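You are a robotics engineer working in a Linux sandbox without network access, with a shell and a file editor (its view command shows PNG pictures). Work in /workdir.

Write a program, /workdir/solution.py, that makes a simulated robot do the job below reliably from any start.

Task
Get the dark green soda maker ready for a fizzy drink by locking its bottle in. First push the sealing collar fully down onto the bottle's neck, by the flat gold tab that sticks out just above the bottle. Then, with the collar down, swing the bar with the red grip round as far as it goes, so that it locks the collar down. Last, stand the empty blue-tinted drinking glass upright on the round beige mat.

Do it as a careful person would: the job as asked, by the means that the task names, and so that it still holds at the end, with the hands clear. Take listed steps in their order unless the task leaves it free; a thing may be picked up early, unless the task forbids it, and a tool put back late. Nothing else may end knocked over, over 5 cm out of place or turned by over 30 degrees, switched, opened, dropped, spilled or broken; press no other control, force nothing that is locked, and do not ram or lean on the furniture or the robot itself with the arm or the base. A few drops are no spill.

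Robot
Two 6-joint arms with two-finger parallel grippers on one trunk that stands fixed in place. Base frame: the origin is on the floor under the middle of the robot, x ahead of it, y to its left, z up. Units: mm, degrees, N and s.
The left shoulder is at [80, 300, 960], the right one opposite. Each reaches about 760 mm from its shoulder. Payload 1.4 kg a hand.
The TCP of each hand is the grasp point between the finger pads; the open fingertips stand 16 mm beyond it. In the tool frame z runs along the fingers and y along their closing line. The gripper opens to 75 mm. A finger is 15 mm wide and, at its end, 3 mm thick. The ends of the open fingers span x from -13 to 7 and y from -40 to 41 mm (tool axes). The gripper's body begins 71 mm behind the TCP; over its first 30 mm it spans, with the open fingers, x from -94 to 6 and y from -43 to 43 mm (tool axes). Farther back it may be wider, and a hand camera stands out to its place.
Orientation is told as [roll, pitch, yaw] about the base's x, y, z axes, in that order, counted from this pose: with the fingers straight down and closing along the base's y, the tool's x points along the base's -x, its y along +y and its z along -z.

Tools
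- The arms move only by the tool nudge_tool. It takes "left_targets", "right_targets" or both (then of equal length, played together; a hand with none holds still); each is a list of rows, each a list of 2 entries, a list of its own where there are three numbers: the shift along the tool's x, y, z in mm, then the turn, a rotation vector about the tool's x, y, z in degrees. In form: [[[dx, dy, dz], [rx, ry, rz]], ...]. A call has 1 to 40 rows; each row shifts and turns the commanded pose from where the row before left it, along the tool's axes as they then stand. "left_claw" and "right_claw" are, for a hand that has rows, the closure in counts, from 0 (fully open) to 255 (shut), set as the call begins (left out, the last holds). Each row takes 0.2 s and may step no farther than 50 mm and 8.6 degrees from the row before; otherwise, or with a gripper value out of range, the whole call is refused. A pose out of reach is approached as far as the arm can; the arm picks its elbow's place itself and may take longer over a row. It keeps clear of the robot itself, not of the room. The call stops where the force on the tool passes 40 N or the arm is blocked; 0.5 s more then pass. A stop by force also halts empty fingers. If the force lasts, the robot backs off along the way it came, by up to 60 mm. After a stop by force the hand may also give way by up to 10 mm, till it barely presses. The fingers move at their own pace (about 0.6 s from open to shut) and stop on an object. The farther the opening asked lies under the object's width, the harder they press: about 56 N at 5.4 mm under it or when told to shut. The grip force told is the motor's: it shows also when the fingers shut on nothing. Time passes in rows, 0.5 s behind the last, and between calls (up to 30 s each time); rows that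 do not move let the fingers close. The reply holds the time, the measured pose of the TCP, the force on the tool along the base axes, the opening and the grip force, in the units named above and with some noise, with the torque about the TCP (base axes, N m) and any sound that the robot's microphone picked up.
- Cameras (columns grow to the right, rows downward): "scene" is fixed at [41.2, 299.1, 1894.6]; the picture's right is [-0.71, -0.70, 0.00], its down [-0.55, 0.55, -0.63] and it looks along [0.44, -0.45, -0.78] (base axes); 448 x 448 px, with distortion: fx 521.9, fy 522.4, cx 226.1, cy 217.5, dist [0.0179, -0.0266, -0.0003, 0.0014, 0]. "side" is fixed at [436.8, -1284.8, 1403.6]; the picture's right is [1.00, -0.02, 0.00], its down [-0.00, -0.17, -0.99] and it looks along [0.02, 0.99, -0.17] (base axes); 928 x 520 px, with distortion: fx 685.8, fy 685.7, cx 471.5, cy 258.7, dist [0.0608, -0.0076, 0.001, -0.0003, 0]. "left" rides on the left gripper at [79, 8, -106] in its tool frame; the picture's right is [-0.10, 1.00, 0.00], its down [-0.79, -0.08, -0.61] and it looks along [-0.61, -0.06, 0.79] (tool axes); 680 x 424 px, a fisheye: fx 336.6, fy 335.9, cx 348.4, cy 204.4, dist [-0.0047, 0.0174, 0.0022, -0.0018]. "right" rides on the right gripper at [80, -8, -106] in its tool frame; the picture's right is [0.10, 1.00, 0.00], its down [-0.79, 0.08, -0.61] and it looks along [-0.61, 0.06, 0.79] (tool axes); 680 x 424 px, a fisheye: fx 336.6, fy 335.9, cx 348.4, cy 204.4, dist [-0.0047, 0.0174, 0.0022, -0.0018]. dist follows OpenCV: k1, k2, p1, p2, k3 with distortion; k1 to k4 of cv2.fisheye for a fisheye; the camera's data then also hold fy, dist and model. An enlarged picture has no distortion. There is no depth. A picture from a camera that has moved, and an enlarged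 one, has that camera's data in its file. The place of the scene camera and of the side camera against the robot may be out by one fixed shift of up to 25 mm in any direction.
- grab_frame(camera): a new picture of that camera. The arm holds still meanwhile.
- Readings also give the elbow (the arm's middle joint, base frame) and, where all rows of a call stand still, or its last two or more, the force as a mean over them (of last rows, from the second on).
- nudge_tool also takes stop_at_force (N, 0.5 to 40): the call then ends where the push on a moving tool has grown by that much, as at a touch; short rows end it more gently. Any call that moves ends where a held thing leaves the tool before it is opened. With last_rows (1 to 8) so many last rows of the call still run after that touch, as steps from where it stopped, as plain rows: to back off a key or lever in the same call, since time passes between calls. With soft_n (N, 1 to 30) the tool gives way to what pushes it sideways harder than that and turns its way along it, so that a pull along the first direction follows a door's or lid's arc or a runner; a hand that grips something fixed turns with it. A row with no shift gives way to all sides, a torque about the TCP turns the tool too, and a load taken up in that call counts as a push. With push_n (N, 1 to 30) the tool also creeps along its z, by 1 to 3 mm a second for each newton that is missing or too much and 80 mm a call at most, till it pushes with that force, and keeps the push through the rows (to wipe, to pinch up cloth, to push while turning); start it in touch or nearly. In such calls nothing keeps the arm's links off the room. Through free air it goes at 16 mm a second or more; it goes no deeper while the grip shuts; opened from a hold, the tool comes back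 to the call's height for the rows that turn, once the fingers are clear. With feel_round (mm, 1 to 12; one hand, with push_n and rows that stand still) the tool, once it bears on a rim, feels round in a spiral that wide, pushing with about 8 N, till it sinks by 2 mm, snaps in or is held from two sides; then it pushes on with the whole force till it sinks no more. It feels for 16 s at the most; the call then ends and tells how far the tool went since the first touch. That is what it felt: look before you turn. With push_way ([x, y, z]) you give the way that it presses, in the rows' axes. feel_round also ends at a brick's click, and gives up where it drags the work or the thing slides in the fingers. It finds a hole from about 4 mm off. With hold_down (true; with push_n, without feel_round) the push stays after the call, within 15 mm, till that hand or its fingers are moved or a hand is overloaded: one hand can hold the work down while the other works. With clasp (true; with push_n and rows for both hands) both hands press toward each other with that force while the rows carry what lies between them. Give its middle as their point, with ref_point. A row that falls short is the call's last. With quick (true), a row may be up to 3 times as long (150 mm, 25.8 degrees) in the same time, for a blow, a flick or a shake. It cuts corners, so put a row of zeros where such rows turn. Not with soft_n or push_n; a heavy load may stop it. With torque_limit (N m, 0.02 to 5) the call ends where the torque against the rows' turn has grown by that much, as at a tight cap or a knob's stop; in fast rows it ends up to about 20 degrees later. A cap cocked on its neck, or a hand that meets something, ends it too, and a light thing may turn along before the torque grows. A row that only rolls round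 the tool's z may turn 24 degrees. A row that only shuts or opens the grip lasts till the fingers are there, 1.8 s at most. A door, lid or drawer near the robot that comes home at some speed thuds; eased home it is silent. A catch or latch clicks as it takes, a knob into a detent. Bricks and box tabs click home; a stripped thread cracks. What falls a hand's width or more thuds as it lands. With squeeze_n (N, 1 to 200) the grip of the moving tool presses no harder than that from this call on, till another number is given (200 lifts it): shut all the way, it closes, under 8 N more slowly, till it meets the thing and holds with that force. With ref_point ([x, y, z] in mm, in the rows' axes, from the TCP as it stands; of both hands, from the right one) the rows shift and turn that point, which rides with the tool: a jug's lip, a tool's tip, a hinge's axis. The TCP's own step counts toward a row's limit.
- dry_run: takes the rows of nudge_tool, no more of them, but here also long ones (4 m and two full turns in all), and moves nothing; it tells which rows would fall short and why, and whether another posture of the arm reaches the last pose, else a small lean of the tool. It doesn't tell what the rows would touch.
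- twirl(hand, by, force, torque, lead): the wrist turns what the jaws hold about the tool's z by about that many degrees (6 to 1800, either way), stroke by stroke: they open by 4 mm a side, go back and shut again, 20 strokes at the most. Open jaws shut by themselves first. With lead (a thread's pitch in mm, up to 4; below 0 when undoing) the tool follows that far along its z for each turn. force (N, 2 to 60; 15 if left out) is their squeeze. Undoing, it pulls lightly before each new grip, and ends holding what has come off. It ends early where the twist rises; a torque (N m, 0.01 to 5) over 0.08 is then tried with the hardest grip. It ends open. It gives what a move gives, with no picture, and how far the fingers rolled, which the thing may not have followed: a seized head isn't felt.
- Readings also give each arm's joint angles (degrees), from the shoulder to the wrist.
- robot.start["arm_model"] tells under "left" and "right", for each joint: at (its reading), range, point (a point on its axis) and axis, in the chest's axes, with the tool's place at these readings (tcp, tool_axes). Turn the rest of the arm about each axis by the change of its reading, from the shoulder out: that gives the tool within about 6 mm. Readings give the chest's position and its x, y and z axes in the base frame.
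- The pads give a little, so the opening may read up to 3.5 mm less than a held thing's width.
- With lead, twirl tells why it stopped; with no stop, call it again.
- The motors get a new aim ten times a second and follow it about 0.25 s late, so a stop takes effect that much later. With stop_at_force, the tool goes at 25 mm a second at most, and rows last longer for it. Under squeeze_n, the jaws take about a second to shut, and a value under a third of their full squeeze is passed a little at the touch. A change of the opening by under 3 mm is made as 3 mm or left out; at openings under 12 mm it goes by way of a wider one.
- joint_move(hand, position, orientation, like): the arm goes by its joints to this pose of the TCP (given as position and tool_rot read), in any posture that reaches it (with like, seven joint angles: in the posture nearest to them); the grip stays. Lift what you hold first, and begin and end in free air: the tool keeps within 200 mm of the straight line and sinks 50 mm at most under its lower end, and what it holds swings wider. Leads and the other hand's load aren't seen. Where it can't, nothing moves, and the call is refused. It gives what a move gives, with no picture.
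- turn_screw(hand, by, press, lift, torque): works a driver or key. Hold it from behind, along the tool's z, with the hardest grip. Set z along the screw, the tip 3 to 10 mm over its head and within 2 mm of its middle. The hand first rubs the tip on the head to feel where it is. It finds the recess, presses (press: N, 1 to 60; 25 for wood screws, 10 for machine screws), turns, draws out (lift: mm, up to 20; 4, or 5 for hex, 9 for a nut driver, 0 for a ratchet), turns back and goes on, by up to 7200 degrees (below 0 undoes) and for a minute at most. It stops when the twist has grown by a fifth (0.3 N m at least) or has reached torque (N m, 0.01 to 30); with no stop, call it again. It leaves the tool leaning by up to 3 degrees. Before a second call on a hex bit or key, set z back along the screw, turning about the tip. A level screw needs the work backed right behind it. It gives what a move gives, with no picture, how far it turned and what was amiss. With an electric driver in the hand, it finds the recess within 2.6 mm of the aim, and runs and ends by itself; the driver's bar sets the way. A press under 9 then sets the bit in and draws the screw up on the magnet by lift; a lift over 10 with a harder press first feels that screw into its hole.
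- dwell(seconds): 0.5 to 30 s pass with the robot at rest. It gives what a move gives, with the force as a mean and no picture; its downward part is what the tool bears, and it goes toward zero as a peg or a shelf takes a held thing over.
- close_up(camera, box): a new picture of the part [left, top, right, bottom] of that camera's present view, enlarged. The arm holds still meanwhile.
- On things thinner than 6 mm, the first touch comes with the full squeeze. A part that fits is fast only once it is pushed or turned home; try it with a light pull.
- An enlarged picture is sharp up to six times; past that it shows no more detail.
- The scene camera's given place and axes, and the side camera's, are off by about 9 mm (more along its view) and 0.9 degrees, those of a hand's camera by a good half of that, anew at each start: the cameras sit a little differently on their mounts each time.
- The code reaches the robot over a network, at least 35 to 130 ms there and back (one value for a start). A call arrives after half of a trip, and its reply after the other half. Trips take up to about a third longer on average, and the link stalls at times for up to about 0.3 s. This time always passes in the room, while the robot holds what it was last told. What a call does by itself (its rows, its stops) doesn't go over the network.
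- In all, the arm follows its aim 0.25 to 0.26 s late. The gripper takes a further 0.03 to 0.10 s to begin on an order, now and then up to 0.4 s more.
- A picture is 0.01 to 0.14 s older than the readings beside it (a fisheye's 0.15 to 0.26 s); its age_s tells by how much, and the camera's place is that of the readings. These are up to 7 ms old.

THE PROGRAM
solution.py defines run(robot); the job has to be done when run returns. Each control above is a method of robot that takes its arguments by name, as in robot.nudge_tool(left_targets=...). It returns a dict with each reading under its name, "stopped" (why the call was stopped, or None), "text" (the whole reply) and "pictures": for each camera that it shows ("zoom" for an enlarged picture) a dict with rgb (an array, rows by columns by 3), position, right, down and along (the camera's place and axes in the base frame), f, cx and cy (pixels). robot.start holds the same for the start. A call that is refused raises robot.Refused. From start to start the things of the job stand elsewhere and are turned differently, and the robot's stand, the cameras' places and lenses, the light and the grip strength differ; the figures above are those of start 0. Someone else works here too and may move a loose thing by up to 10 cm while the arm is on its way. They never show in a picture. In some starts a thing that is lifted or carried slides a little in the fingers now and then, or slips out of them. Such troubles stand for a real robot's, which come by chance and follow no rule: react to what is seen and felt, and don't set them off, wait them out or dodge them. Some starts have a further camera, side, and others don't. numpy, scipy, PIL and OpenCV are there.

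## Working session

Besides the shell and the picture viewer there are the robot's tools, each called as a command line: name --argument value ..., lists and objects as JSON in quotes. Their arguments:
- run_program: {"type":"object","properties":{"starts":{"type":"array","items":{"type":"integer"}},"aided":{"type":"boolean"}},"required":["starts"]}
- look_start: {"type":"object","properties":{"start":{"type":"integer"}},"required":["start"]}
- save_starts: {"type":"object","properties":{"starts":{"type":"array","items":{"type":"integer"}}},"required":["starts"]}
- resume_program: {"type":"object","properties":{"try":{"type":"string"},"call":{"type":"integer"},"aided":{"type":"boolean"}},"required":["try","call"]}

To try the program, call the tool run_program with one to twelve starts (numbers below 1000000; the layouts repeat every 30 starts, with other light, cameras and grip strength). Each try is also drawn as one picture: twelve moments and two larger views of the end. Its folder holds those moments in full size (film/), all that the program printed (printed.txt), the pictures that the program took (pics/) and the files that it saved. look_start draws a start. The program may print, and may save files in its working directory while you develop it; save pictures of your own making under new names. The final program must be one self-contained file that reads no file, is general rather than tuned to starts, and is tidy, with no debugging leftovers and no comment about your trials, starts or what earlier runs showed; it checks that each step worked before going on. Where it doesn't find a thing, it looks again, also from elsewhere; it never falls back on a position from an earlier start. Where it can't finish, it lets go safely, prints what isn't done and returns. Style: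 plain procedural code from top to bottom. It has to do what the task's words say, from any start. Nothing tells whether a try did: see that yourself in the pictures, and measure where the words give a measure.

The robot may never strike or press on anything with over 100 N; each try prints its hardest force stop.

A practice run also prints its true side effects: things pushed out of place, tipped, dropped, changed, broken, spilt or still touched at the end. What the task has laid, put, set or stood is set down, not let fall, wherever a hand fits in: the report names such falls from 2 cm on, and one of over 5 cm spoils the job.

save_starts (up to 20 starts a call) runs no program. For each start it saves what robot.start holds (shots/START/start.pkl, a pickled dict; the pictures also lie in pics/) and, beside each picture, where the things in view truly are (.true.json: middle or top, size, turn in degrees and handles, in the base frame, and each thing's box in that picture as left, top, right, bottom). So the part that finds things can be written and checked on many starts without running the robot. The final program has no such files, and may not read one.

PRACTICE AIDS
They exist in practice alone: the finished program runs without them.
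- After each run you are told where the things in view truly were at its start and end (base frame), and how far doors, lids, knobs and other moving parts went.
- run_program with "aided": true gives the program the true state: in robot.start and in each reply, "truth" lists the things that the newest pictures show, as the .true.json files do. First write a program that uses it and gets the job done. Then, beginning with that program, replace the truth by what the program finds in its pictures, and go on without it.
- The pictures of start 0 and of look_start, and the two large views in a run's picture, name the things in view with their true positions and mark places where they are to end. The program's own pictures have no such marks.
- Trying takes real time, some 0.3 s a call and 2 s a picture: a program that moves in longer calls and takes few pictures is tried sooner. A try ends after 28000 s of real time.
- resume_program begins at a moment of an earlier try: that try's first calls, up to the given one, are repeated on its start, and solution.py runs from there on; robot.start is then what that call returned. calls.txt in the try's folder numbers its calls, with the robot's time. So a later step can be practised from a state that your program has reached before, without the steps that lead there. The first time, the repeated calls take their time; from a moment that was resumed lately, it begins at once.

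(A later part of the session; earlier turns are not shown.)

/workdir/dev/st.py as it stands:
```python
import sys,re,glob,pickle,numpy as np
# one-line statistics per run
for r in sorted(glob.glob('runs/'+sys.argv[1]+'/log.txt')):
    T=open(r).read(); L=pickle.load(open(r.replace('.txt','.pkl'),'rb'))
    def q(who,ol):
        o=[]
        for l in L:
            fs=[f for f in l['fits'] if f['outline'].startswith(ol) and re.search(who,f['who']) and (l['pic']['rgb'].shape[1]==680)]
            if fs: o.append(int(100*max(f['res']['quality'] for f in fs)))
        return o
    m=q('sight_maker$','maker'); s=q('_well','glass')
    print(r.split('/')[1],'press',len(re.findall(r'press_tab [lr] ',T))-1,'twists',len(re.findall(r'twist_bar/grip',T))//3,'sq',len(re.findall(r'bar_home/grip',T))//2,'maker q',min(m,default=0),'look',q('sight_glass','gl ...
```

```bash
cd /workdir && python3 dev/st.py '021*' && cat src/g_glass.py
```

```text
021_start145 press 4 twists 1 sq 1 maker q 74 look [90, 82, 91, 95] take [7, 70, 69, 85, 88] held 75 10 mat [89, 100] byhand 0 stops 1
021_start30 press 3 twists 1 sq 1 maker q 57 look [86, 94] take [82, 83] held 80 8 mat [69, 97] byhand 0 stops 1
021_start31 press 3 twists 1 sq 1 maker q 76 look [95, 96, 100] take [80, 85, 91, 95] held 78 10 mat [59, 100] byhand 0 stops 1
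021_start32 press 5 twists 2 sq 1 maker q 71 look [89, 98, 91, 98, 92, 98, 93, 96] take [75, 84, 82, 90, 76, 83, 88, 91, 78, 80, 87, 91, 82, 80, 84, 90] held 86 16 mat [] byhand 0 stops 1
021_start33 press 7 twists 1 sq 1 maker q 78 look [96, 95, 92, 96] take [32, 86, 90, 84, 92] held 70 10 mat [95, 97] byhand 1 stops 1
021_start34 press 4 twists 1 sq 1 maker q 69 look [96, 92, 87, 96] take [87, 90, 22, 72, 72] held 78 12 mat [79, 98] byhand 0 stops 1
021_start35 press 3 twists 1 sq 1 maker q 68 look [90, 82, 93] take [19, 87, 88] held 78 8 mat [100, 98] byhand 0 stops 1
021_start36 press 6 twists 1 sq 1 maker q 78 look [96, 92, 98] take [84, 86, 86, 93] held 72 12 mat [82, 100] byhand 0 stops 1
021_start38 press 3 twists 1 sq 1 maker q 72 look [95, 94] take [82, 84] held 78 8 mat [66, 100] byhand 0 stops 1
021_start44 press 4 twists 1 sq 1 maker q 67 look [97, 96] take [86, 80] held 77 8 mat [93, 98] byhand 0 stops 1
021_start48 press 5 twists 1 sq 1 maker q 72 look [92, 98] take [80, 83] held 81 9 mat [46, 100] byhand 0 stops 1
021_start67 press 6 twists 1 sq 1 maker q 71 look [98, 21, 33] take [15] held 0 0 mat [] byhand 6 stops 1
# ---------------------------------------------------------------- taking the glass

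def hold_pose(job, hand, foot, dip, skew):
    """The tool round a glass with this foot, its fingers turned by skew from the line out of the shoulder.

    The flatter the hand, the higher it has to grip for the camera under it to clear the worktop.
    """
    yaw = bearing(foot - arm_base(hand)) + skew
    height = np.clip(97 * np.cos(np.radians(dip)) - 108 * np.sin(np.radians(dip)) + 25, 68, 93)
    tcp = foot + height * UP - 10 * ramp(dip, 14, 8) * heading(yaw)
    return tcp, tool_axes(yaw, dip) @ turn(job[hand]["tilt"] * [-1, 0, -1])


def best_skew(job, hand, foot, dip):
    """The least skew at which the hand gets to a glass at this place with room to spare, or None."""
    for skew in (0, 12, -12, 25, -25, 40, -40):
        tcp, axes = hold_pose(job, hand, foot, dip, skew)
        postures = [inverse(hand, tcp + shift, axes) for shift in (ZERO, LIFT * UP, -70 * axes[:, 2])]
        if (length(forward(hand, postures[0])[0] - tcp) < 25
                and min(joint_margin(q) for q in postures) > min(dip - 7, 12)
                and min(clearance(job, hand, q, False) for q in postures) > min(dip - 4, 20)):
            return skew
    return None


def plan_hold(job, takers):
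    """Hand, dip and skew to take the glass with, if possible such as suit the mat too; or None."""
    glass = job["glass"][FOOT]
    hands = sorted(SIDE, key=lambda hand: length(glass - arm_base(hand)))
    holds = [(hand, dip) for dip in (35, 30, 25, 20, 16, 13, 10, 8, 6) for hand in hands]
    placing = [(hand, dip) for hand, dip in holds if best_skew(job, hand, job["mat"][FOOT], dip) is not None]
    for hand, dip in [(hand, dip) for hand, dip in placing if dip >= min(25, placing[0][1])] + holds:
        skew = best_skew(job, hand, glass, dip) if hand in takers else None
        if skew is not None:
            return {"hand": hand, "dip": dip, "skew": skew, "handed on": False}
    return None


def take_bearings(job, hand):
    """Each arm is a little off in its own way: measure the maker with this one and shift all else to suit."""
    before = job["soda maker"][FOOT]
    view_maker(job, hand)
    shift = job["soda maker"][FOOT] - before
    for camera in job["camera shift"]:
        job["camera shift"][camera] = job["camera shift"][camera] + shift
    for thing in ("glass", "mat"):
        job[thing][FOOT] += shift


def sight_glass(job, hand):
    """Measure the glass with this hand's camera from above and before it."""
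    foot, looks = job["glass"][FOOT], 0
    for back, up, dip in ((130, 160, 50), (190, 200, 50), (150, 115, 26), (230, 110, 18)):
        tcp = foot - back * heading(bearing(foot - arm_base(hand))) + up * UP
        posture = inverse(hand, tcp, reaching_axes(hand, tcp, dip))
        if looks < 2 and joint_margin(posture) > 0 and clearance(job, hand, posture) > 20:
            looks += 1
            travel(job, hand, posture)
            found = sight(hand_view(job, hand), "glass", first_belief(job, hand, job["glass"], 15), (30, 120))
            if found:
                note(job, hand, "glass", found)
                return found
    return None


def holding(job, hand):
    return 55 < opening(job, hand) < 74.4


def let_go(job, hand):
    play(job, hand, [joints(job, hand)])
    grip(job, hand, 75)
    back_out(job, hand, 85)


def take_glass(job, hand, hold, found):
    """Slide the open fingers round the glass and shut them. False if it is not where it was seen."""
    above = 22 * ramp(hold["dip"], 30, 16) * UP
    for back in (80, 48):
        tcp, axes = hold_pose(job, hand, found["state"][FOOT], hold["dip"], hold["skew"])
        way = heading(bearing(turn(found["state"][TILT]) @ axes[:, 2]))
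        if back == 80:
            travel(job, hand, inverse(hand, tcp - back * way + above, axes))
        else:
            slide(job, hand, tcp - back * way + above, axes, pace=10, tolerance=2)
        found = sight(hand_view(job, hand), "glass", found, (15,))
        if found is None:
            back_out(job, hand, 40)
            return False
        note(job, hand, "glass", found)
    foot = found["state"][FOOT]
    tcp, axes = hold_pose(job, hand, foot, hold["dip"], hold["skew"])
    slide(job, hand, tcp - 38 * way + above / 2, axes, pace=10, tolerance=1.5)
    slide(job, hand, tcp, axes, pace=6, tolerance=3)
    grip(job, hand, 0, squeeze=30)
    if not holding(job, hand):
        let_go(job, hand)
        return False
    here, axes = pose(job, hand)
    hold.update(foot=foot + (here - tcp)[2] * UP, seat=(foot - here) @ axes, width=opening(job, hand), slid=0.0)
    return True


# ---------------------------------------------------------------- carrying the glass

def off_mat(job):
    return length(job["glass"][FOOT] - job["mat"][FOOT])


def sight_mat(job, hand):
    found = sight(hand_view(job, hand), "mat", first_belief(job, hand, job["mat"], 15), (35, 120))
    if found:
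        job["mat"] = on_worktop(found["state"])
    return found is not None


def sits_well(job, hand, hold):
    """See how far the glass has slid down in the fingers. False if it is gone or needs a new grip."""
    shifted = abs(opening(job, hand) - hold["width"]) > 0.45
    if shifted:  # a picture is older than the readings
        play(job, hand, [])
    tcp, axes = pose(job, hand)
    foot = tcp + axes @ hold["seat"]
    job["glass"][:2] = foot[:2]
    if not holding(job, hand):
        return False
    belief = first_belief(job, hand, np.r_[foot - hold["slid"] * UP, np.zeros(6)], 6)
    found = sight(hand_view(job, hand), "glass", belief, (9, 36))
    if found:
        hold["slid"] = max(foot[2] - found["state"][2], 0)
    elif shifted:
        hold["slid"] = LIFT
    hold["width"] = opening(job, hand)
    return hold["slid"] < LIFT / 2 or off_mat(job) < MAT_RADIUS + GLASS_RADIUS


def lane(job, hand, hold, goal, end_skew):
    """Feet and skews that lead the glass to a place, round the front of the maker where that is needed."""
    best, start = None, hold["foot"]
    for corners in ([], [(-135, 110)], [(-135, -110)], [(-135, 110), (-135, -110)], [(-170, 135), (-170, -135)]):
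        corners = [on_maker(job["soda maker"], [x, y, goal[2] - WORKTOP]) for x, y in corners]
        places = [start] + sorted(corners, key=lambda corner: length(corner - start)) + [goal]
        feet = np.vstack([np.linspace(a, b, int(length(b - a) / 20) + 2)[1:] for a, b in zip(places, places[1:])])
        steps = list(zip(feet, np.linspace(hold["skew"], end_skew, len(feet))))
        postures = [inverse(hand, *hold_pose(job, hand, foot, hold["dip"], skew)) for foot, skew in steps]
        gaps = [maker_distance(job["soda maker"], feet + height * UP).min() - GLASS_RADIUS for height in (-LIFT, 50)]
        gaps += [clearance(job, hand, q, False) - 100 * (joint_margin(q) < -1) for q in postures]
        if best is None or min(gaps) > best[0] + 3:
            best = (min(gaps), steps)
        if best[0] > 30:
            break
    return best[1]


def carry(job, hand, hold, place, end_skew):
    """Carry the glass to above a place, checking on it now and then. False if that ended early."""
    steps, path = lane(job, hand, hold, np.r_[place[:2], hold["foot"][2]], end_skew), []
    for count, (foot, skew) in enumerate(steps, 1):
        q = inverse(hand, *hold_pose(job, hand, foot + hold["slid"] * UP, hold["dip"], skew))
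        path.append(q + wind_up(hand, q, GLASS_WEIGHT * UP))
        near_mat = length((foot - job["mat"][FOOT])[:2]) < MAT_RADIUS + GLASS_RADIUS + 30
        if len(path) >= (2 if near_mat else 7) or count == len(steps):
            hold.update(foot=foot, skew=skew)
            if not (play(job, hand, path, pace=25) and sits_well(job, hand, hold)):
                return False
            path = []
    return True


def check_mat(job, hand, dip):
    """Dip the hand with the glass to see where the mat lies now. False if a move ended early."""
    level = job[hand]["command"]
    tcp, axes = pose(job, hand)
    for more in np.arange(41 - dip, 0, -3):
        q = inverse(hand, tcp + 8 * UP, axes @ turn(Y, more))
        if joint_margin(q) > 8 and clearance(job, hand, q, False) > 22:
            if not play(job, hand, [q + wind_up(hand, q, GLASS_WEIGHT * UP)]):
                return False
            break
    if not sight_mat(job, hand):
        seen = search_fixed(job, "mat")
        job["mat"] = job["mat"] if seen is None else seen
    return play(job, hand, [level]) and holding(job, hand)


def relay_spot(job, hand, dip):
    """A free place before the soda maker where the other hand can take the glass over."""
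    for spot in on_maker(job["soda maker"], [[x, y, 0] for x in (-165, -205) for y in (0, 50, -50, 100, -100, -160)]):
        if (length(spot - job["mat"][FOOT]) > MAT_RADIUS + GLASS_RADIUS + 15
                and best_skew(job, hand, spot, dip) is not None
                and joint_margin(inverse(other(hand), *hold_pose(job, other(hand), spot, 20, 0))) > 12):
            return spot
    return None


def bring_to_goal(job, hand, hold):
    """Carry the lifted glass over the mat, or else to where the other hand can take it over."""
    dip = hold["dip"]
    for _ in range(3):
        mat = job["mat"][FOOT]
        skew = best_skew(job, hand, mat, dip)
        if skew is None:
            spot = relay_spot(job, hand, dip)
            hold["handed on"] = spot is None or carry(job, hand, hold, spot, best_skew(job, hand, spot, dip))
            return
        short = mat - 60 * heading(bearing(mat - arm_base(hand)) + skew)
        if not (carry(job, hand, hold, short, skew) and check_mat(job, hand, dip)):
            return
        if length(job["mat"][FOOT] - mat) < 40:
            carry(job, hand, hold, job["mat"][FOOT], skew)
            return


def set_down(job, hand, tcp, axes):
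    """Lower the glass till the wrist no longer sags under its weight, and let it go."""
    slide(job, hand, tcp, axes, pace=5, load=GLASS_WEIGHT)
    for lower in range(0, 33, 8):
        slide(job, hand, tcp - lower * UP, axes, pace=6)
        q = joints(job, hand)
        if (job[hand]["command"] - q)[3] / wind_up(hand, q, UP)[3] < 0.4 * GLASS_WEIGHT:
            break
    let_go(job, hand)


def move_glass(job, hand, hold):
    """Lift the gripped glass, carry it as far as it gets, and set it down."""
    tcp, axes = pose(job, hand)
    lift = LIFT * UP - 10 * heading(bearing(axes[:, 2]))
    hold["foot"] = hold["foot"] + lift
    if slide(job, hand, tcp + lift, axes, pace=8, tolerance=3, load=GLASS_WEIGHT) and sits_well(job, hand, hold):
        bring_to_goal(job, hand, hold)
    job["glass"][:2] = pose(job, hand)[0][:2]
    if holding(job, hand):
        axes = hold_pose(job, hand, job["glass"][FOOT], hold["dip"], hold["skew"])[1]
        set_down(job, hand, np.r_[job["glass"][:2], tcp[2] + MAT_HEIGHT + hold["slid"]], axes)
    else:
        let_go(job, hand)


def handle_glass(job, hand):
    """Do what this hand can to get the glass onto the mat, and tell what is to come next."""
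    for _ in range(6):
        found = sight_glass(job, hand)
        if found is None:
            break
        mat_seen = off_mat(job) < 100 and sight_mat(job, hand)
        if off_mat(job) < WELL_CENTRED:
            return "nothing" if mat_seen else "search"
        hold = plan_hold(job, [hand])
        if hold and take_glass(job, hand, hold, found):
            move_glass(job, hand, hold)
        if hold is None or hold["handed on"]:
            return "other hand"
    return "search"


def stand_glass_on_mat(job):
    hand, to_come = "left", "search"
    for _ in range(8):
        if to_come == "search":
            find_maker(job)
            find(job, "mat", ("right", "left"))
            find(job, "glass", ("left", "right"))
            if off_mat(job) < WELL_CENTRED:
                return
            hold = plan_hold(job, SIDE)
            hand = hold["hand"] if hold else hand
        else:
            hand = other(hand)
        if hand != job["measured by"]:
            take_bearings(job, hand)
        to_come = handle_glass(job, hand)
        draw_in(job, hand)
        if to_come == "nothing":
            return
    raise RuntimeError("the glass could not be brought to the mat")
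```

```bash
cd /workdir && cat src/a_head.py src/b_geom.py src/d_move.py src/e_look.py src/h_run.py
```

```text
"""Lock the bottle into the soda maker, then stand the drinking glass on the mat.

The fixed cameras tell roughly where things stand. The hand cameras, checked against their own
fingertips, guide the last centimetres. Lengths are in mm, angles in degrees, forces in N.
"""
import cv2
import numpy as np
from scipy.spatial.transform import Rotation

X, Y, UP = np.eye(3)
ZERO = np.zeros(3)
WORKTOP = 935.0

# The arms. Joints: base, shoulder, elbow, wrist pitch, wrist yaw, wrist roll.
SIDE = {"left": 1.0, "right": -1.0}
UPPER_ARM, FOREARM, FOREARM_BEND, WRIST_LINK = 264.0, 252.2, 13.76, 74.0
WRIST_TO_TCP = np.array([44.0, 0.0, 166.3])
JOINT_LOW = np.array([-140.0, -88.0, 14.0, -88.0, -88.0, -118.0])
JOINT_HIGH = np.array([140.0, 118.0, 175.0, 88.0, 88.0, 118.0])
JOINT_STIFFNESS = np.array([80.0, 80.0, 80.0, 10.0, 10.0, 10.0])  # N m per radian
FINGERS_DOWN = np.diag([-1.0, 1.0, -1.0])
FINGERTIP = np.array([6.0, 0.0, 15.0])
# A finger's contour as its camera sees it (tool axes, y counted from the pad).
FINGER_CONTOUR = np.array([[-39.5, 0, -32], [-17.5, 0, 1], [-4.7, 0, 15.5], [6.3, 0, 15.5],
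                           [6.3, 2.9, 15.5], [7.1, 7.1, -12.3], [7.1, 17.2, -36.3], [7.1, 26.4, -59.3]])
# Balls (x, y, z, radius) that fill a finger and the rest of the hand; the last is the camera.
FINGER_BALLS = np.array([[0, 1, 9, 7], [-4, 3, -8, 9], [-4, 7, -30, 12], [-24, 5, -28, 12],
                         [-6, 13, -54, 15], [-42, 12, -54, 15], [-76, 12, -58, 15]], float)
HAND_BALLS = np.array([[-18, 24, -84, 25], [-18, -24, -84, 25], [-70, 24, -84, 25], [-70, -24, -84, 25],
                       [-44, 0, -120, 34], [-44, 0, -166, 38], [-100, 0, -166, 40], [20, 0, -108, 10],
                       [50, 0, -108, 10], [81, 0, -108, 16]], float)

# The soda maker, from the foot of its bottle's axis, x to its back: lower corner, upper corner, rounding.
MAKER_PARTS = {"head": ([-40, -44.5, 263], [140, 44.5, 315], [18, 18, 18]),
               "tab": ([-84, -18, 250.3], [-15, 18, 257.7], [2.5, 2.5, 2.5]),
               "grip": ([-7, -7, 263], [7, 7, 287], [7, 7, 1]),
               "button": ([-10, -20, 315], [30, 20, 322], [2, 2, 2]),
               "foot": ([-60, -62, 0], [145, 62, 18], [6, 6, 6]),
               "column": ([70, -48, 18], [135, 48, 263], [3, 3, 3]),
               "bottle": ([-40, -40, 18], [40, 40, 175], [40, 40, 10]),
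               "neck": ([-25, -25, 175], [25, 25, 260], [25, 25, 2])}
BAR_PIVOT = np.array([38.0, -22.0, 0.0])
BAR_LENGTH, BAR_REST, BAR_SWING, BITE_HEIGHT = 100.0, 220.0, 40.0, 250.0
BAR_IN_CLAMP = 26.5  # from this angle on the open fingers span the tab and the bar's end
COLLAR_TRAVEL = 8.0
TAB_SPOT = np.array([-61.0, 0.0, 258.0])
GLASS_RADIUS, GLASS_FOOT_RADIUS, GLASS_HEIGHT, GLASS_WEIGHT = 35.8, 30.0, 105.0, 2.3
MAT_RADIUS, MAT_HEIGHT = 75.0, 5.0
LIFT, WELL_CENTRED = 28.0, 20.0

# What is estimated of a thing: its foot, the camera's own tilt, and the maker's three angles and slides.
FOOT, TILT, YAW, COLLAR, BAR = slice(0, 3), slice(3, 6), 6, 7, 8


# ---------------------------------------------------------------- geometry

def unit(v):
    v = np.asarray(v, float)
    return v / (np.linalg.norm(v, axis=-1, keepdims=True) + 1e-12)


def length(v):
    return np.linalg.norm(v, axis=-1)


def turn(axis, degrees=1.0):
    return Rotation.from_rotvec(np.asarray(axis, float) * np.radians(degrees)).as_matrix()


def turn_vector(matrix):
    return np.degrees(Rotation.from_matrix(matrix).as_rotvec())


def heading(degrees):
    a = np.radians(degrees)
    return np.stack([np.cos(a), np.sin(a), 0 * a], -1)


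def bearing(v):
    return np.degrees(np.arctan2(v[1], v[0]))


def ramp(value, low, high):
    return np.clip((value - low) / (high - low), 0, 1)


def tool_axes(yaw, dip):
    """Fingers pointing along yaw and dip degrees below level, closing level, camera underneath."""
    return turn(UP, yaw) @ turn(Y, dip - 90) @ FINGERS_DOWN


def arm_base(hand):
    return np.array([60.0, 300.0 * SIDE[hand], 960.0])


def forward(hand, q):
    """The TCP, the tool's axes and the places of shoulder, elbow, wrist and knuckle."""
    out = heading(q[0])
    leans = np.radians([90, q[1], q[1] + q[2] - FOREARM_BEND, q[1] + q[2] + q[3]])
    links = np.outer(np.sin(leans), out) + np.outer(np.cos(leans), UP)
    joints = arm_base(hand) + np.cumsum(links * [[20], [UPPER_ARM], [FOREARM], [WRIST_LINK]], 0)
    axes = tool_axes(q[0], q[1] + q[2] + q[3] - 90) @ turn(X, -q[4]) @ turn(UP, q[5])
    return joints[3] + axes @ WRIST_TO_TCP, axes, joints


def inverse(hand, tcp, axes):
    """Joint angles for a pose, elbow up. Beyond reach the elbow comes out straight."""
    knuckle = tcp - axes @ WRIST_TO_TCP - arm_base(hand)
    base = bearing(knuckle)
    out, fingers = heading(base), axes[:, 2]
    yaw = np.degrees(np.arcsin(np.clip(fingers @ heading(base + 90), -1, 1)))
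    lean = np.arctan2(fingers @ out, fingers[2]) % (2 * np.pi)
    r = knuckle @ out - 20 - WRIST_LINK * np.sin(lean)
    h = knuckle[2] - WRIST_LINK * np.cos(lean)
    bend = np.arccos(np.clip((r * r + h * h - UPPER_ARM ** 2 - FOREARM ** 2) / (2 * UPPER_ARM * FOREARM), -1, 1))
    shoulder = np.degrees(np.arctan2(r, h) - np.arctan2(FOREARM * np.sin(bend), UPPER_ARM + FOREARM * np.cos(bend)))
    elbow = np.degrees(bend) + FOREARM_BEND
    roll = bearing((tool_axes(base, np.degrees(lean) - 90) @ turn(X, -yaw)).T @ axes[:, 0])
    return np.array([base, shoulder, elbow, np.degrees(lean) - shoulder - elbow, yaw, roll])


def joint_margin(q):
    return min((q - JOINT_LOW).min(), (JOINT_HIGH - q).min())


def wind_up(hand, q, force):
    """How far the soft joints have to be commanded past q for the TCP to exert this force."""
    tcp = forward(hand, q)[0]
    work = np.array([(forward(hand, q + step)[0] - tcp) @ force / 1000 for step in 0.01 * np.eye(6)])
    return np.degrees(work / np.radians(0.01) / JOINT_STIFFNESS)


def arm_balls(hand, q, width):
    """Centres and radii of balls that fill the hand and the arm."""
    tcp, axes, joints = forward(hand, q)
    finger = FINGER_BALLS + [0, width / 2, 0, 0]
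    balls = np.vstack([finger, finger * [1, -1, 1, 1], HAND_BALLS])
    links = np.vstack([np.linspace(joints[0], joints[1], 7), np.linspace(joints[1], joints[2], 7)])
    return np.vstack([tcp + balls[:, :3] @ axes.T, links]), np.r_[balls[:, 3], np.full(14, 48.0)]


def maker_parts(state):
    """The maker's rounded boxes in its own frame, with collar and bar as the state has them."""
    shifts = {"tab": -state[COLLAR] * UP, "grip": BAR_PIVOT + BAR_LENGTH * heading(BAR_REST - state[BAR])}
    return {name: (low + shifts.get(name, ZERO), high + shifts.get(name, ZERO), np.array(rounding, float))
            for name, (low, high, rounding) in MAKER_PARTS.items()}


def on_maker(state, points):
    return state[FOOT] + np.asarray(points, float) @ turn(UP, state[YAW]).T


def maker_distance(state, points):
    """How far points lie outside the soda maker."""
    local = (points - state[FOOT]) @ turn(UP, state[YAW])
    gaps = []
    for low, high, rounding in maker_parts(state).values():
        beyond = np.maximum(np.maximum(low + rounding - local, local - high + rounding), 1e-6)
        gaps.append(length(beyond) * (1 - 1 / length(beyond / rounding)))
    return np.min(gaps, 0)


# ---------------------------------------------------------------- moving the arms

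def pose(job, hand):
    rotation = Rotation.from_euler("xyz", job["reply"][hand + "_tool_rot"], degrees=True).as_matrix()
    return np.array(job["reply"][hand + "_position"], float), rotation @ FINGERS_DOWN


def joints(job, hand):
    return inverse(hand, *pose(job, hand))


def opening(job, hand):
    return job["reply"][hand + "_grip_width"]


def heard_click(job):
    return "click" in str(job["reply"].get("heard"))


def other(hand):
    return "right" if hand == "left" else "left"


def play(job, hand, path, pace=30.0, rest=1, **options):
    """Command the arm through these joint angles, pace mm a row. False if the call was stopped."""
    arm, rows = job[hand], []
    for goal in path:
        start, goal = arm["command"], np.clip(goal, JOINT_LOW, JOINT_HIGH)
        (here, axes, _), (there, goal_axes, _) = forward(hand, start), forward(hand, goal)
        swing = max(length(turn_vector(axes.T @ goal_axes)), np.abs(goal - start).max())
        count = int(max(length(there - here) / pace, swing / 5)) + 1
        for q in np.linspace(start, goal, count + 1)[1:]:
            there, next_axes, _ = forward(hand, q)
            rows.append([((there - here) @ axes).tolist(), turn_vector(axes.T @ next_axes).tolist()])
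            here, axes = there, next_axes
        arm["command"] = goal
    rows += [[[0.0] * 3, [0.0] * 3]] * rest
    for first in range(0, len(rows), 40):
        job["reply"] = reply = job["robot"].nudge_tool(**{hand + "_targets": rows[first:first + 40]}, **options)
        if reply["stopped"] or "out of reach" in reply["text"]:
            arm.update(command=joints(job, hand), anchored=False)
            return False
    return True


def grip(job, hand, width, squeeze=200):
    claw = int(np.clip(round(255 * (1 - width / 75)), 0, 255))
    play(job, hand, [], rest=3 if width else 6, squeeze_n=squeeze, **{hand + "_claw": claw})


def anchor(job, hand):
    """Rows count from the commanded pose, so make that pose a known one."""
    if not job[hand]["anchored"]:
        q = np.clip(joints(job, hand), JOINT_LOW + 2, JOINT_HIGH - 2)
        tcp, axes, _ = forward(hand, q)
        angles = Rotation.from_matrix(axes @ FINGERS_DOWN).as_euler("xyz", degrees=True)
        try:
            job["reply"] = job["robot"].joint_move(hand=hand, position=tcp.tolist(), orientation=angles.tolist())
            job[hand].update(command=q, anchored=not job["reply"]["stopped"])
        except job["robot"].Refused:
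            job[hand]["command"] = joints(job, hand)


def settle(job, hand, goal, tolerance):
    """Friction leaves the tool a little short; add what is missing to the command."""
    tcp, axes, _ = forward(hand, goal)
    for _ in range(3):
        here, here_axes = pose(job, hand)
        if length((tcp - here) @ axes * [0.5, 1, 0.5]) < tolerance:
            break
        aim, aim_axes, _ = forward(hand, job[hand]["command"])
        share = min(1, 15 / length(tcp - here))
        aim_axes = turn(turn_vector(axes @ here_axes.T), share) @ aim_axes
        if not play(job, hand, [inverse(hand, aim + share * (tcp - here), aim_axes)]):
            return False
    return True


def line(hand, start, tcp, axes):
    """Joint angles along the straight way of the tool from start to a pose."""
    here, here_axes, _ = forward(hand, start)
    swing = turn_vector(here_axes.T @ axes)
    shares = np.linspace(0, 1, int(max(length(tcp - here) / 20, length(swing) / 5)) + 2)[1:]
    return [inverse(hand, here + share * (tcp - here), here_axes @ turn(swing, share)) for share in shares]


def slide(job, hand, tcp, axes, pace=15.0, tolerance=None, load=0.0):
    """Move the tool straight to a pose, bearing load newtons. False if the move was stopped."""
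    path = line(hand, joints(job, hand), tcp, axes)
    commands = [q + wind_up(hand, q, load * UP) for q in path]
    return play(job, hand, commands, pace) and (tolerance is None or settle(job, hand, path[-1], tolerance))


def back_out(job, hand, distance):
    tcp, axes = pose(job, hand)
    slide(job, hand, tcp - distance * axes[:, 2], axes, pace=10)


def drawn_in(hand, azimuth):
    """The posture with the hand close to its shoulder, above everything loose."""
    return inverse(hand, arm_base(hand) + 230 * heading(azimuth) + 180 * UP, tool_axes(azimuth, 48))


def at_rest(hand):
    return drawn_in(hand, 10 * SIDE[hand])


def clearance(job, hand, q, mind_glass=True):
    """The least gap from the arm to the worktop, the soda maker, the resting other arm and the glass."""
    centres, radii = arm_balls(hand, q, 75)
    others, other_radii = arm_balls(other(hand), at_rest(other(hand)), 75)
    gaps = [centres[:, 2] - WORKTOP + np.where(centres[:, 0] < 270, 500, 0),
            (length(centres[:, None] - others) - other_radii).min(1)]
    if job["soda maker"] is not None:
        gaps.append(maker_distance(job["soda maker"], centres))
    if mind_glass and job["glass"] is not None:
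        offset = centres - job["glass"][FOOT]
        gaps.append(np.maximum(length(offset[:, :2]) - GLASS_RADIUS, offset[:, 2] - GLASS_HEIGHT))
    return (np.min(gaps, 0) - radii).min()


def reaching_axes(hand, point, dip):
    """Tool axes that point from the shoulder to a place, dipping as steeply as the arm allows up to dip."""
    choices = [tool_axes(bearing(point - arm_base(hand)), angle) for angle in np.arange(dip, -1, -2.0)]
    return max(choices, key=lambda axes: min(joint_margin(inverse(hand, point, axes)), 18))


def travel(job, hand, goal):
    """Bring the empty hand to a posture through free air, drawing it in on the way where that is needed."""
    anchor(job, hand)
    start = joints(job, hand)
    gap_at_start = clearance(job, hand, start) - 3
    wanted = min(35, gap_at_start, clearance(job, hand, goal) - 3)
    first, last = drawn_in(hand, start[0]), drawn_in(hand, goal[0])
    best = None
    for route in ([goal], [first, goal], [last, goal], [first, last, goal]):
        gap = min(clearance(job, hand, q) for a, b in zip([start] + route, route) for q in np.linspace(a, b, 14))
        if best is None or gap > best[0]:
            best = (gap, route)
        if gap >= wanted:
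            break
    if best[0] < min(gap_at_start, 3):
        raise RuntimeError(f"the {hand} arm has no free way")
    if not play(job, hand, best[1]):
        raise RuntimeError(f"the {hand} arm was stopped on its way")


def draw_in(job, hand):
    travel(job, hand, at_rest(hand))


# ---------------------------------------------------------------- looking

def calibrate_mount(job, hand, picture):
    """Tell from the open fingers in the picture how the hand's camera truly sits."""
    tcp, axes = pose(job, hand)
    view = make_view(picture, picture["position"])

    def outline(state, eye):
        return finger_outline(state[FOOT], axes, opening(job, hand), eye)

    mean = np.r_[tcp, np.zeros(6)]
    start = scan(view, outline, mean, grid((15, 15, 15), (1.5, 1.5, 1.5)), 1.5)[1]
    found = fit(view, outline, start, mean, spread(5, 5, 0.3), 5)
    if found["quality"] > max(job[hand]["mount quality"], 0.45):
        job[hand].update({"mount quality": found["quality"], "mount shift": (tcp - found["state"][FOOT]) @ axes,
                          "mount tilt": found["state"][TILT] @ axes})


def hand_view(job, hand):
    picture = job["robot"].grab_frame(camera=hand)["pictures"][hand]
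    if job[hand]["mount quality"] < 0.7 and opening(job, hand) > 74:
        calibrate_mount(job, hand, picture)
    tcp, axes = pose(job, hand)
    position = picture["position"] + axes @ job[hand]["mount shift"]
    picture = tilted(dict(picture, position=position, pivot=position), axes @ job[hand]["mount tilt"])
    return make_view(picture, tcp, own_hand_mask(picture, tcp, axes, opening(job, hand)))


def fixed_view(job, camera, around=None, radius=0.0):
    """A picture of a fixed camera, or an enlarged part round a point, with the arms masked out."""
    if around is None:
        picture = job["robot"].grab_frame(camera=camera)["pictures"][camera]
    else:
        whole = job["robot"].start["pictures"][camera]
        point, size = around - job["camera shift"].get(camera, ZERO), np.array(whole["rgb"].shape[1::-1])
        half = min(radius * whole["f"] / length(point - whole["position"]), size.min() / 2)
        middle = np.clip(project(whole, point), half, size - half)
        box = [int(value) for value in np.r_[middle - half, middle + half]]
        picture = job["robot"].close_up(camera=camera, box=box)["pictures"]["zoom"]
    picture = dict(picture, position=picture["position"] + job["camera shift"].get(camera, ZERO))
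    arms = [balls_mask(picture, *arm_balls(hand, joints(job, hand), opening(job, hand))) for hand in SIDE]
    return make_view(picture, picture["position"], np.any(arms, 0))


def first_belief(job, hand, state, doubt, **more):
    """What a hand's camera may expect of a thing that it has not looked at yet."""
    state = state.copy()
    state[TILT] = pose(job, hand)[1] @ job[hand]["tilt"]
    return {"state": state, "covariance": spread(doubt, 7, 3, **more)}


def sight(view, thing, belief, spans):
    """Look for a thing in a hand's picture, in ever wider spans round the believed place."""
    for span in spans:
        drift = spread(2.5 if span == spans[0] else span / 2, 2.5, 0.8)
        found = locate(view, thing, dict(belief, covariance=belief["covariance"] + drift), span)
        if found:
            return found
    return None


def note(job, hand, thing, found):
    """Keep where a hand's camera saw a thing, and how far the hand leans from its readings."""
    job[thing] = on_worktop(found["state"])
    job[hand]["tilt"] = found["state"][TILT] @ pose(job, hand)[1]


def search_view(view, thing, template, tilt_doubt):
    """The thing anywhere on the worktop in one picture, or None."""
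    outline, step = THINGS[thing]
    doubt = spread(20, 3 + 2 * tilt_doubt, tilt_doubt, yaw=15)
    fits = [fit(view, outline, state, state, doubt, 5) for state in sweep(view, outline, step, template)]
    fits = [found for found in fits if convincing(thing, found)]
    return on_worktop(max(fits, key=lambda found: found["quality"])["state"]) if fits else None


def search_fixed(job, thing):
    """Look for a thing with the fixed cameras: first where it last stood, then everywhere."""
    for camera in job["camera shift"]:
        outline, step = THINGS[thing]
        places = [] if job[thing] is None else [job[thing]]
        for attempt in range(2):
            for state in places:
                view = fixed_view(job, camera, state[FOOT] + 40 * UP, 150)
                found = locate(view, thing, {"state": state, "covariance": spread(40, 2, 0.05)}, 25)
                if found:
                    return on_worktop(found["state"])
            places = sweep(fixed_view(job, camera), outline, step, np.zeros(9))[:2] if attempt == 0 else []
    return None


def search_by_hand(job, thing, hands):
    """Look over the worktop with the hands' cameras, from several postures."""
    for inward in (15, -10, 40):
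        for hand in hands:
            travel(job, hand, drawn_in(hand, -inward * SIDE[hand]) + [0, 0, -8, 18, 0, 0])
            view = hand_view(job, hand)
            axes = pose(job, hand)[1]
            for pitch in (0, 2, -2, 4, -4):
                template = np.r_[ZERO, axes @ (job[hand]["tilt"] + pitch * Y), ZERO]
                state = search_view(view, thing, template, 2.0)
                if state is not None:
                    return state
            draw_in(job, hand)
    return None


def find(job, thing, hands):
    state = search_fixed(job, thing)
    if state is None:
        state = search_by_hand(job, thing, hands)
    if state is None:
        raise RuntimeError(f"the {thing} was not found")
    job[thing] = state


def find_maker(job):
    """Find the soda maker with each fixed camera, and note by how much that camera is off."""
    template = np.zeros(9) if job["soda maker"] is None else job["soda maker"]
    for camera in ("scene", "side"):
        if camera in job["robot"].start["pictures"]:
            view = fixed_view(job, camera)
            for yaw in (0, 20, -20, 40, -40):
                state = search_view(view, "soda maker", template + yaw * np.eye(9)[YAW], 0.1)
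                if state is not None:
                    if job["soda maker"] is None:
                        job["soda maker"] = state
                    miss = job["soda maker"][FOOT] - state[FOOT]
                    job["camera shift"][camera] = job["camera shift"].get(camera, ZERO) + miss
                    break
    if job["soda maker"] is None:
        job["soda maker"] = search_by_hand(job, "soda maker", SIDE)
    if job["soda maker"] is None:
        raise RuntimeError("the soda maker was not found")


# ---------------------------------------------------------------- the job

def withdraw(job, hand):
    """Put down or let go what the hand holds, and draw it in if the way is free."""
    try:
        tcp, axes = pose(job, hand)
        if holding(job, hand):
            set_down(job, hand, tcp - (LIFT - MAT_HEIGHT) * UP, axes)
        elif opening(job, hand) < 70:
            let_go(job, hand)
        draw_in(job, hand)
    except (RuntimeError, job["robot"].Refused) as trouble:
        print(f"The {hand} arm stays where it is: {trouble}.")


def run(robot):
    job = {"robot": robot, "reply": robot.start, "camera shift": {"scene": ZERO}, "measured by": None,
           "soda maker": None, "glass": None, "mat": None}
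    for hand in SIDE:
        job[hand] = {"command": joints(job, hand), "anchored": False, "tilt": ZERO,
                     "mount quality": 0.0, "mount shift": ZERO, "mount tilt": ZERO}
        calibrate_mount(job, hand, robot.start["pictures"][hand])
    steps = ["push the collar down", "swing the bar round", "stand the glass on the mat"]
    try:
        for hand in SIDE:
            anchor(job, hand)
            play(job, hand, [drawn_in(hand, job[hand]["command"][0]), at_rest(hand)])
        find_maker(job)
        hand = hand_for_bar(job["soda maker"])
        found = view_maker(job, hand, view_maker(job, hand))
        found = push_collar_down(job, hand, found)
        steps.pop(0)
        lock_bar(job, hand, found)
        steps.pop(0)
        stand_glass_on_mat(job)
        print("The bottle is locked in and the glass stands on the mat.")
    except (RuntimeError, robot.Refused) as trouble:
        print(f"Not done: {', '.join(steps)} ({trouble}).")
        for hand in SIDE:
            withdraw(job, hand)
```

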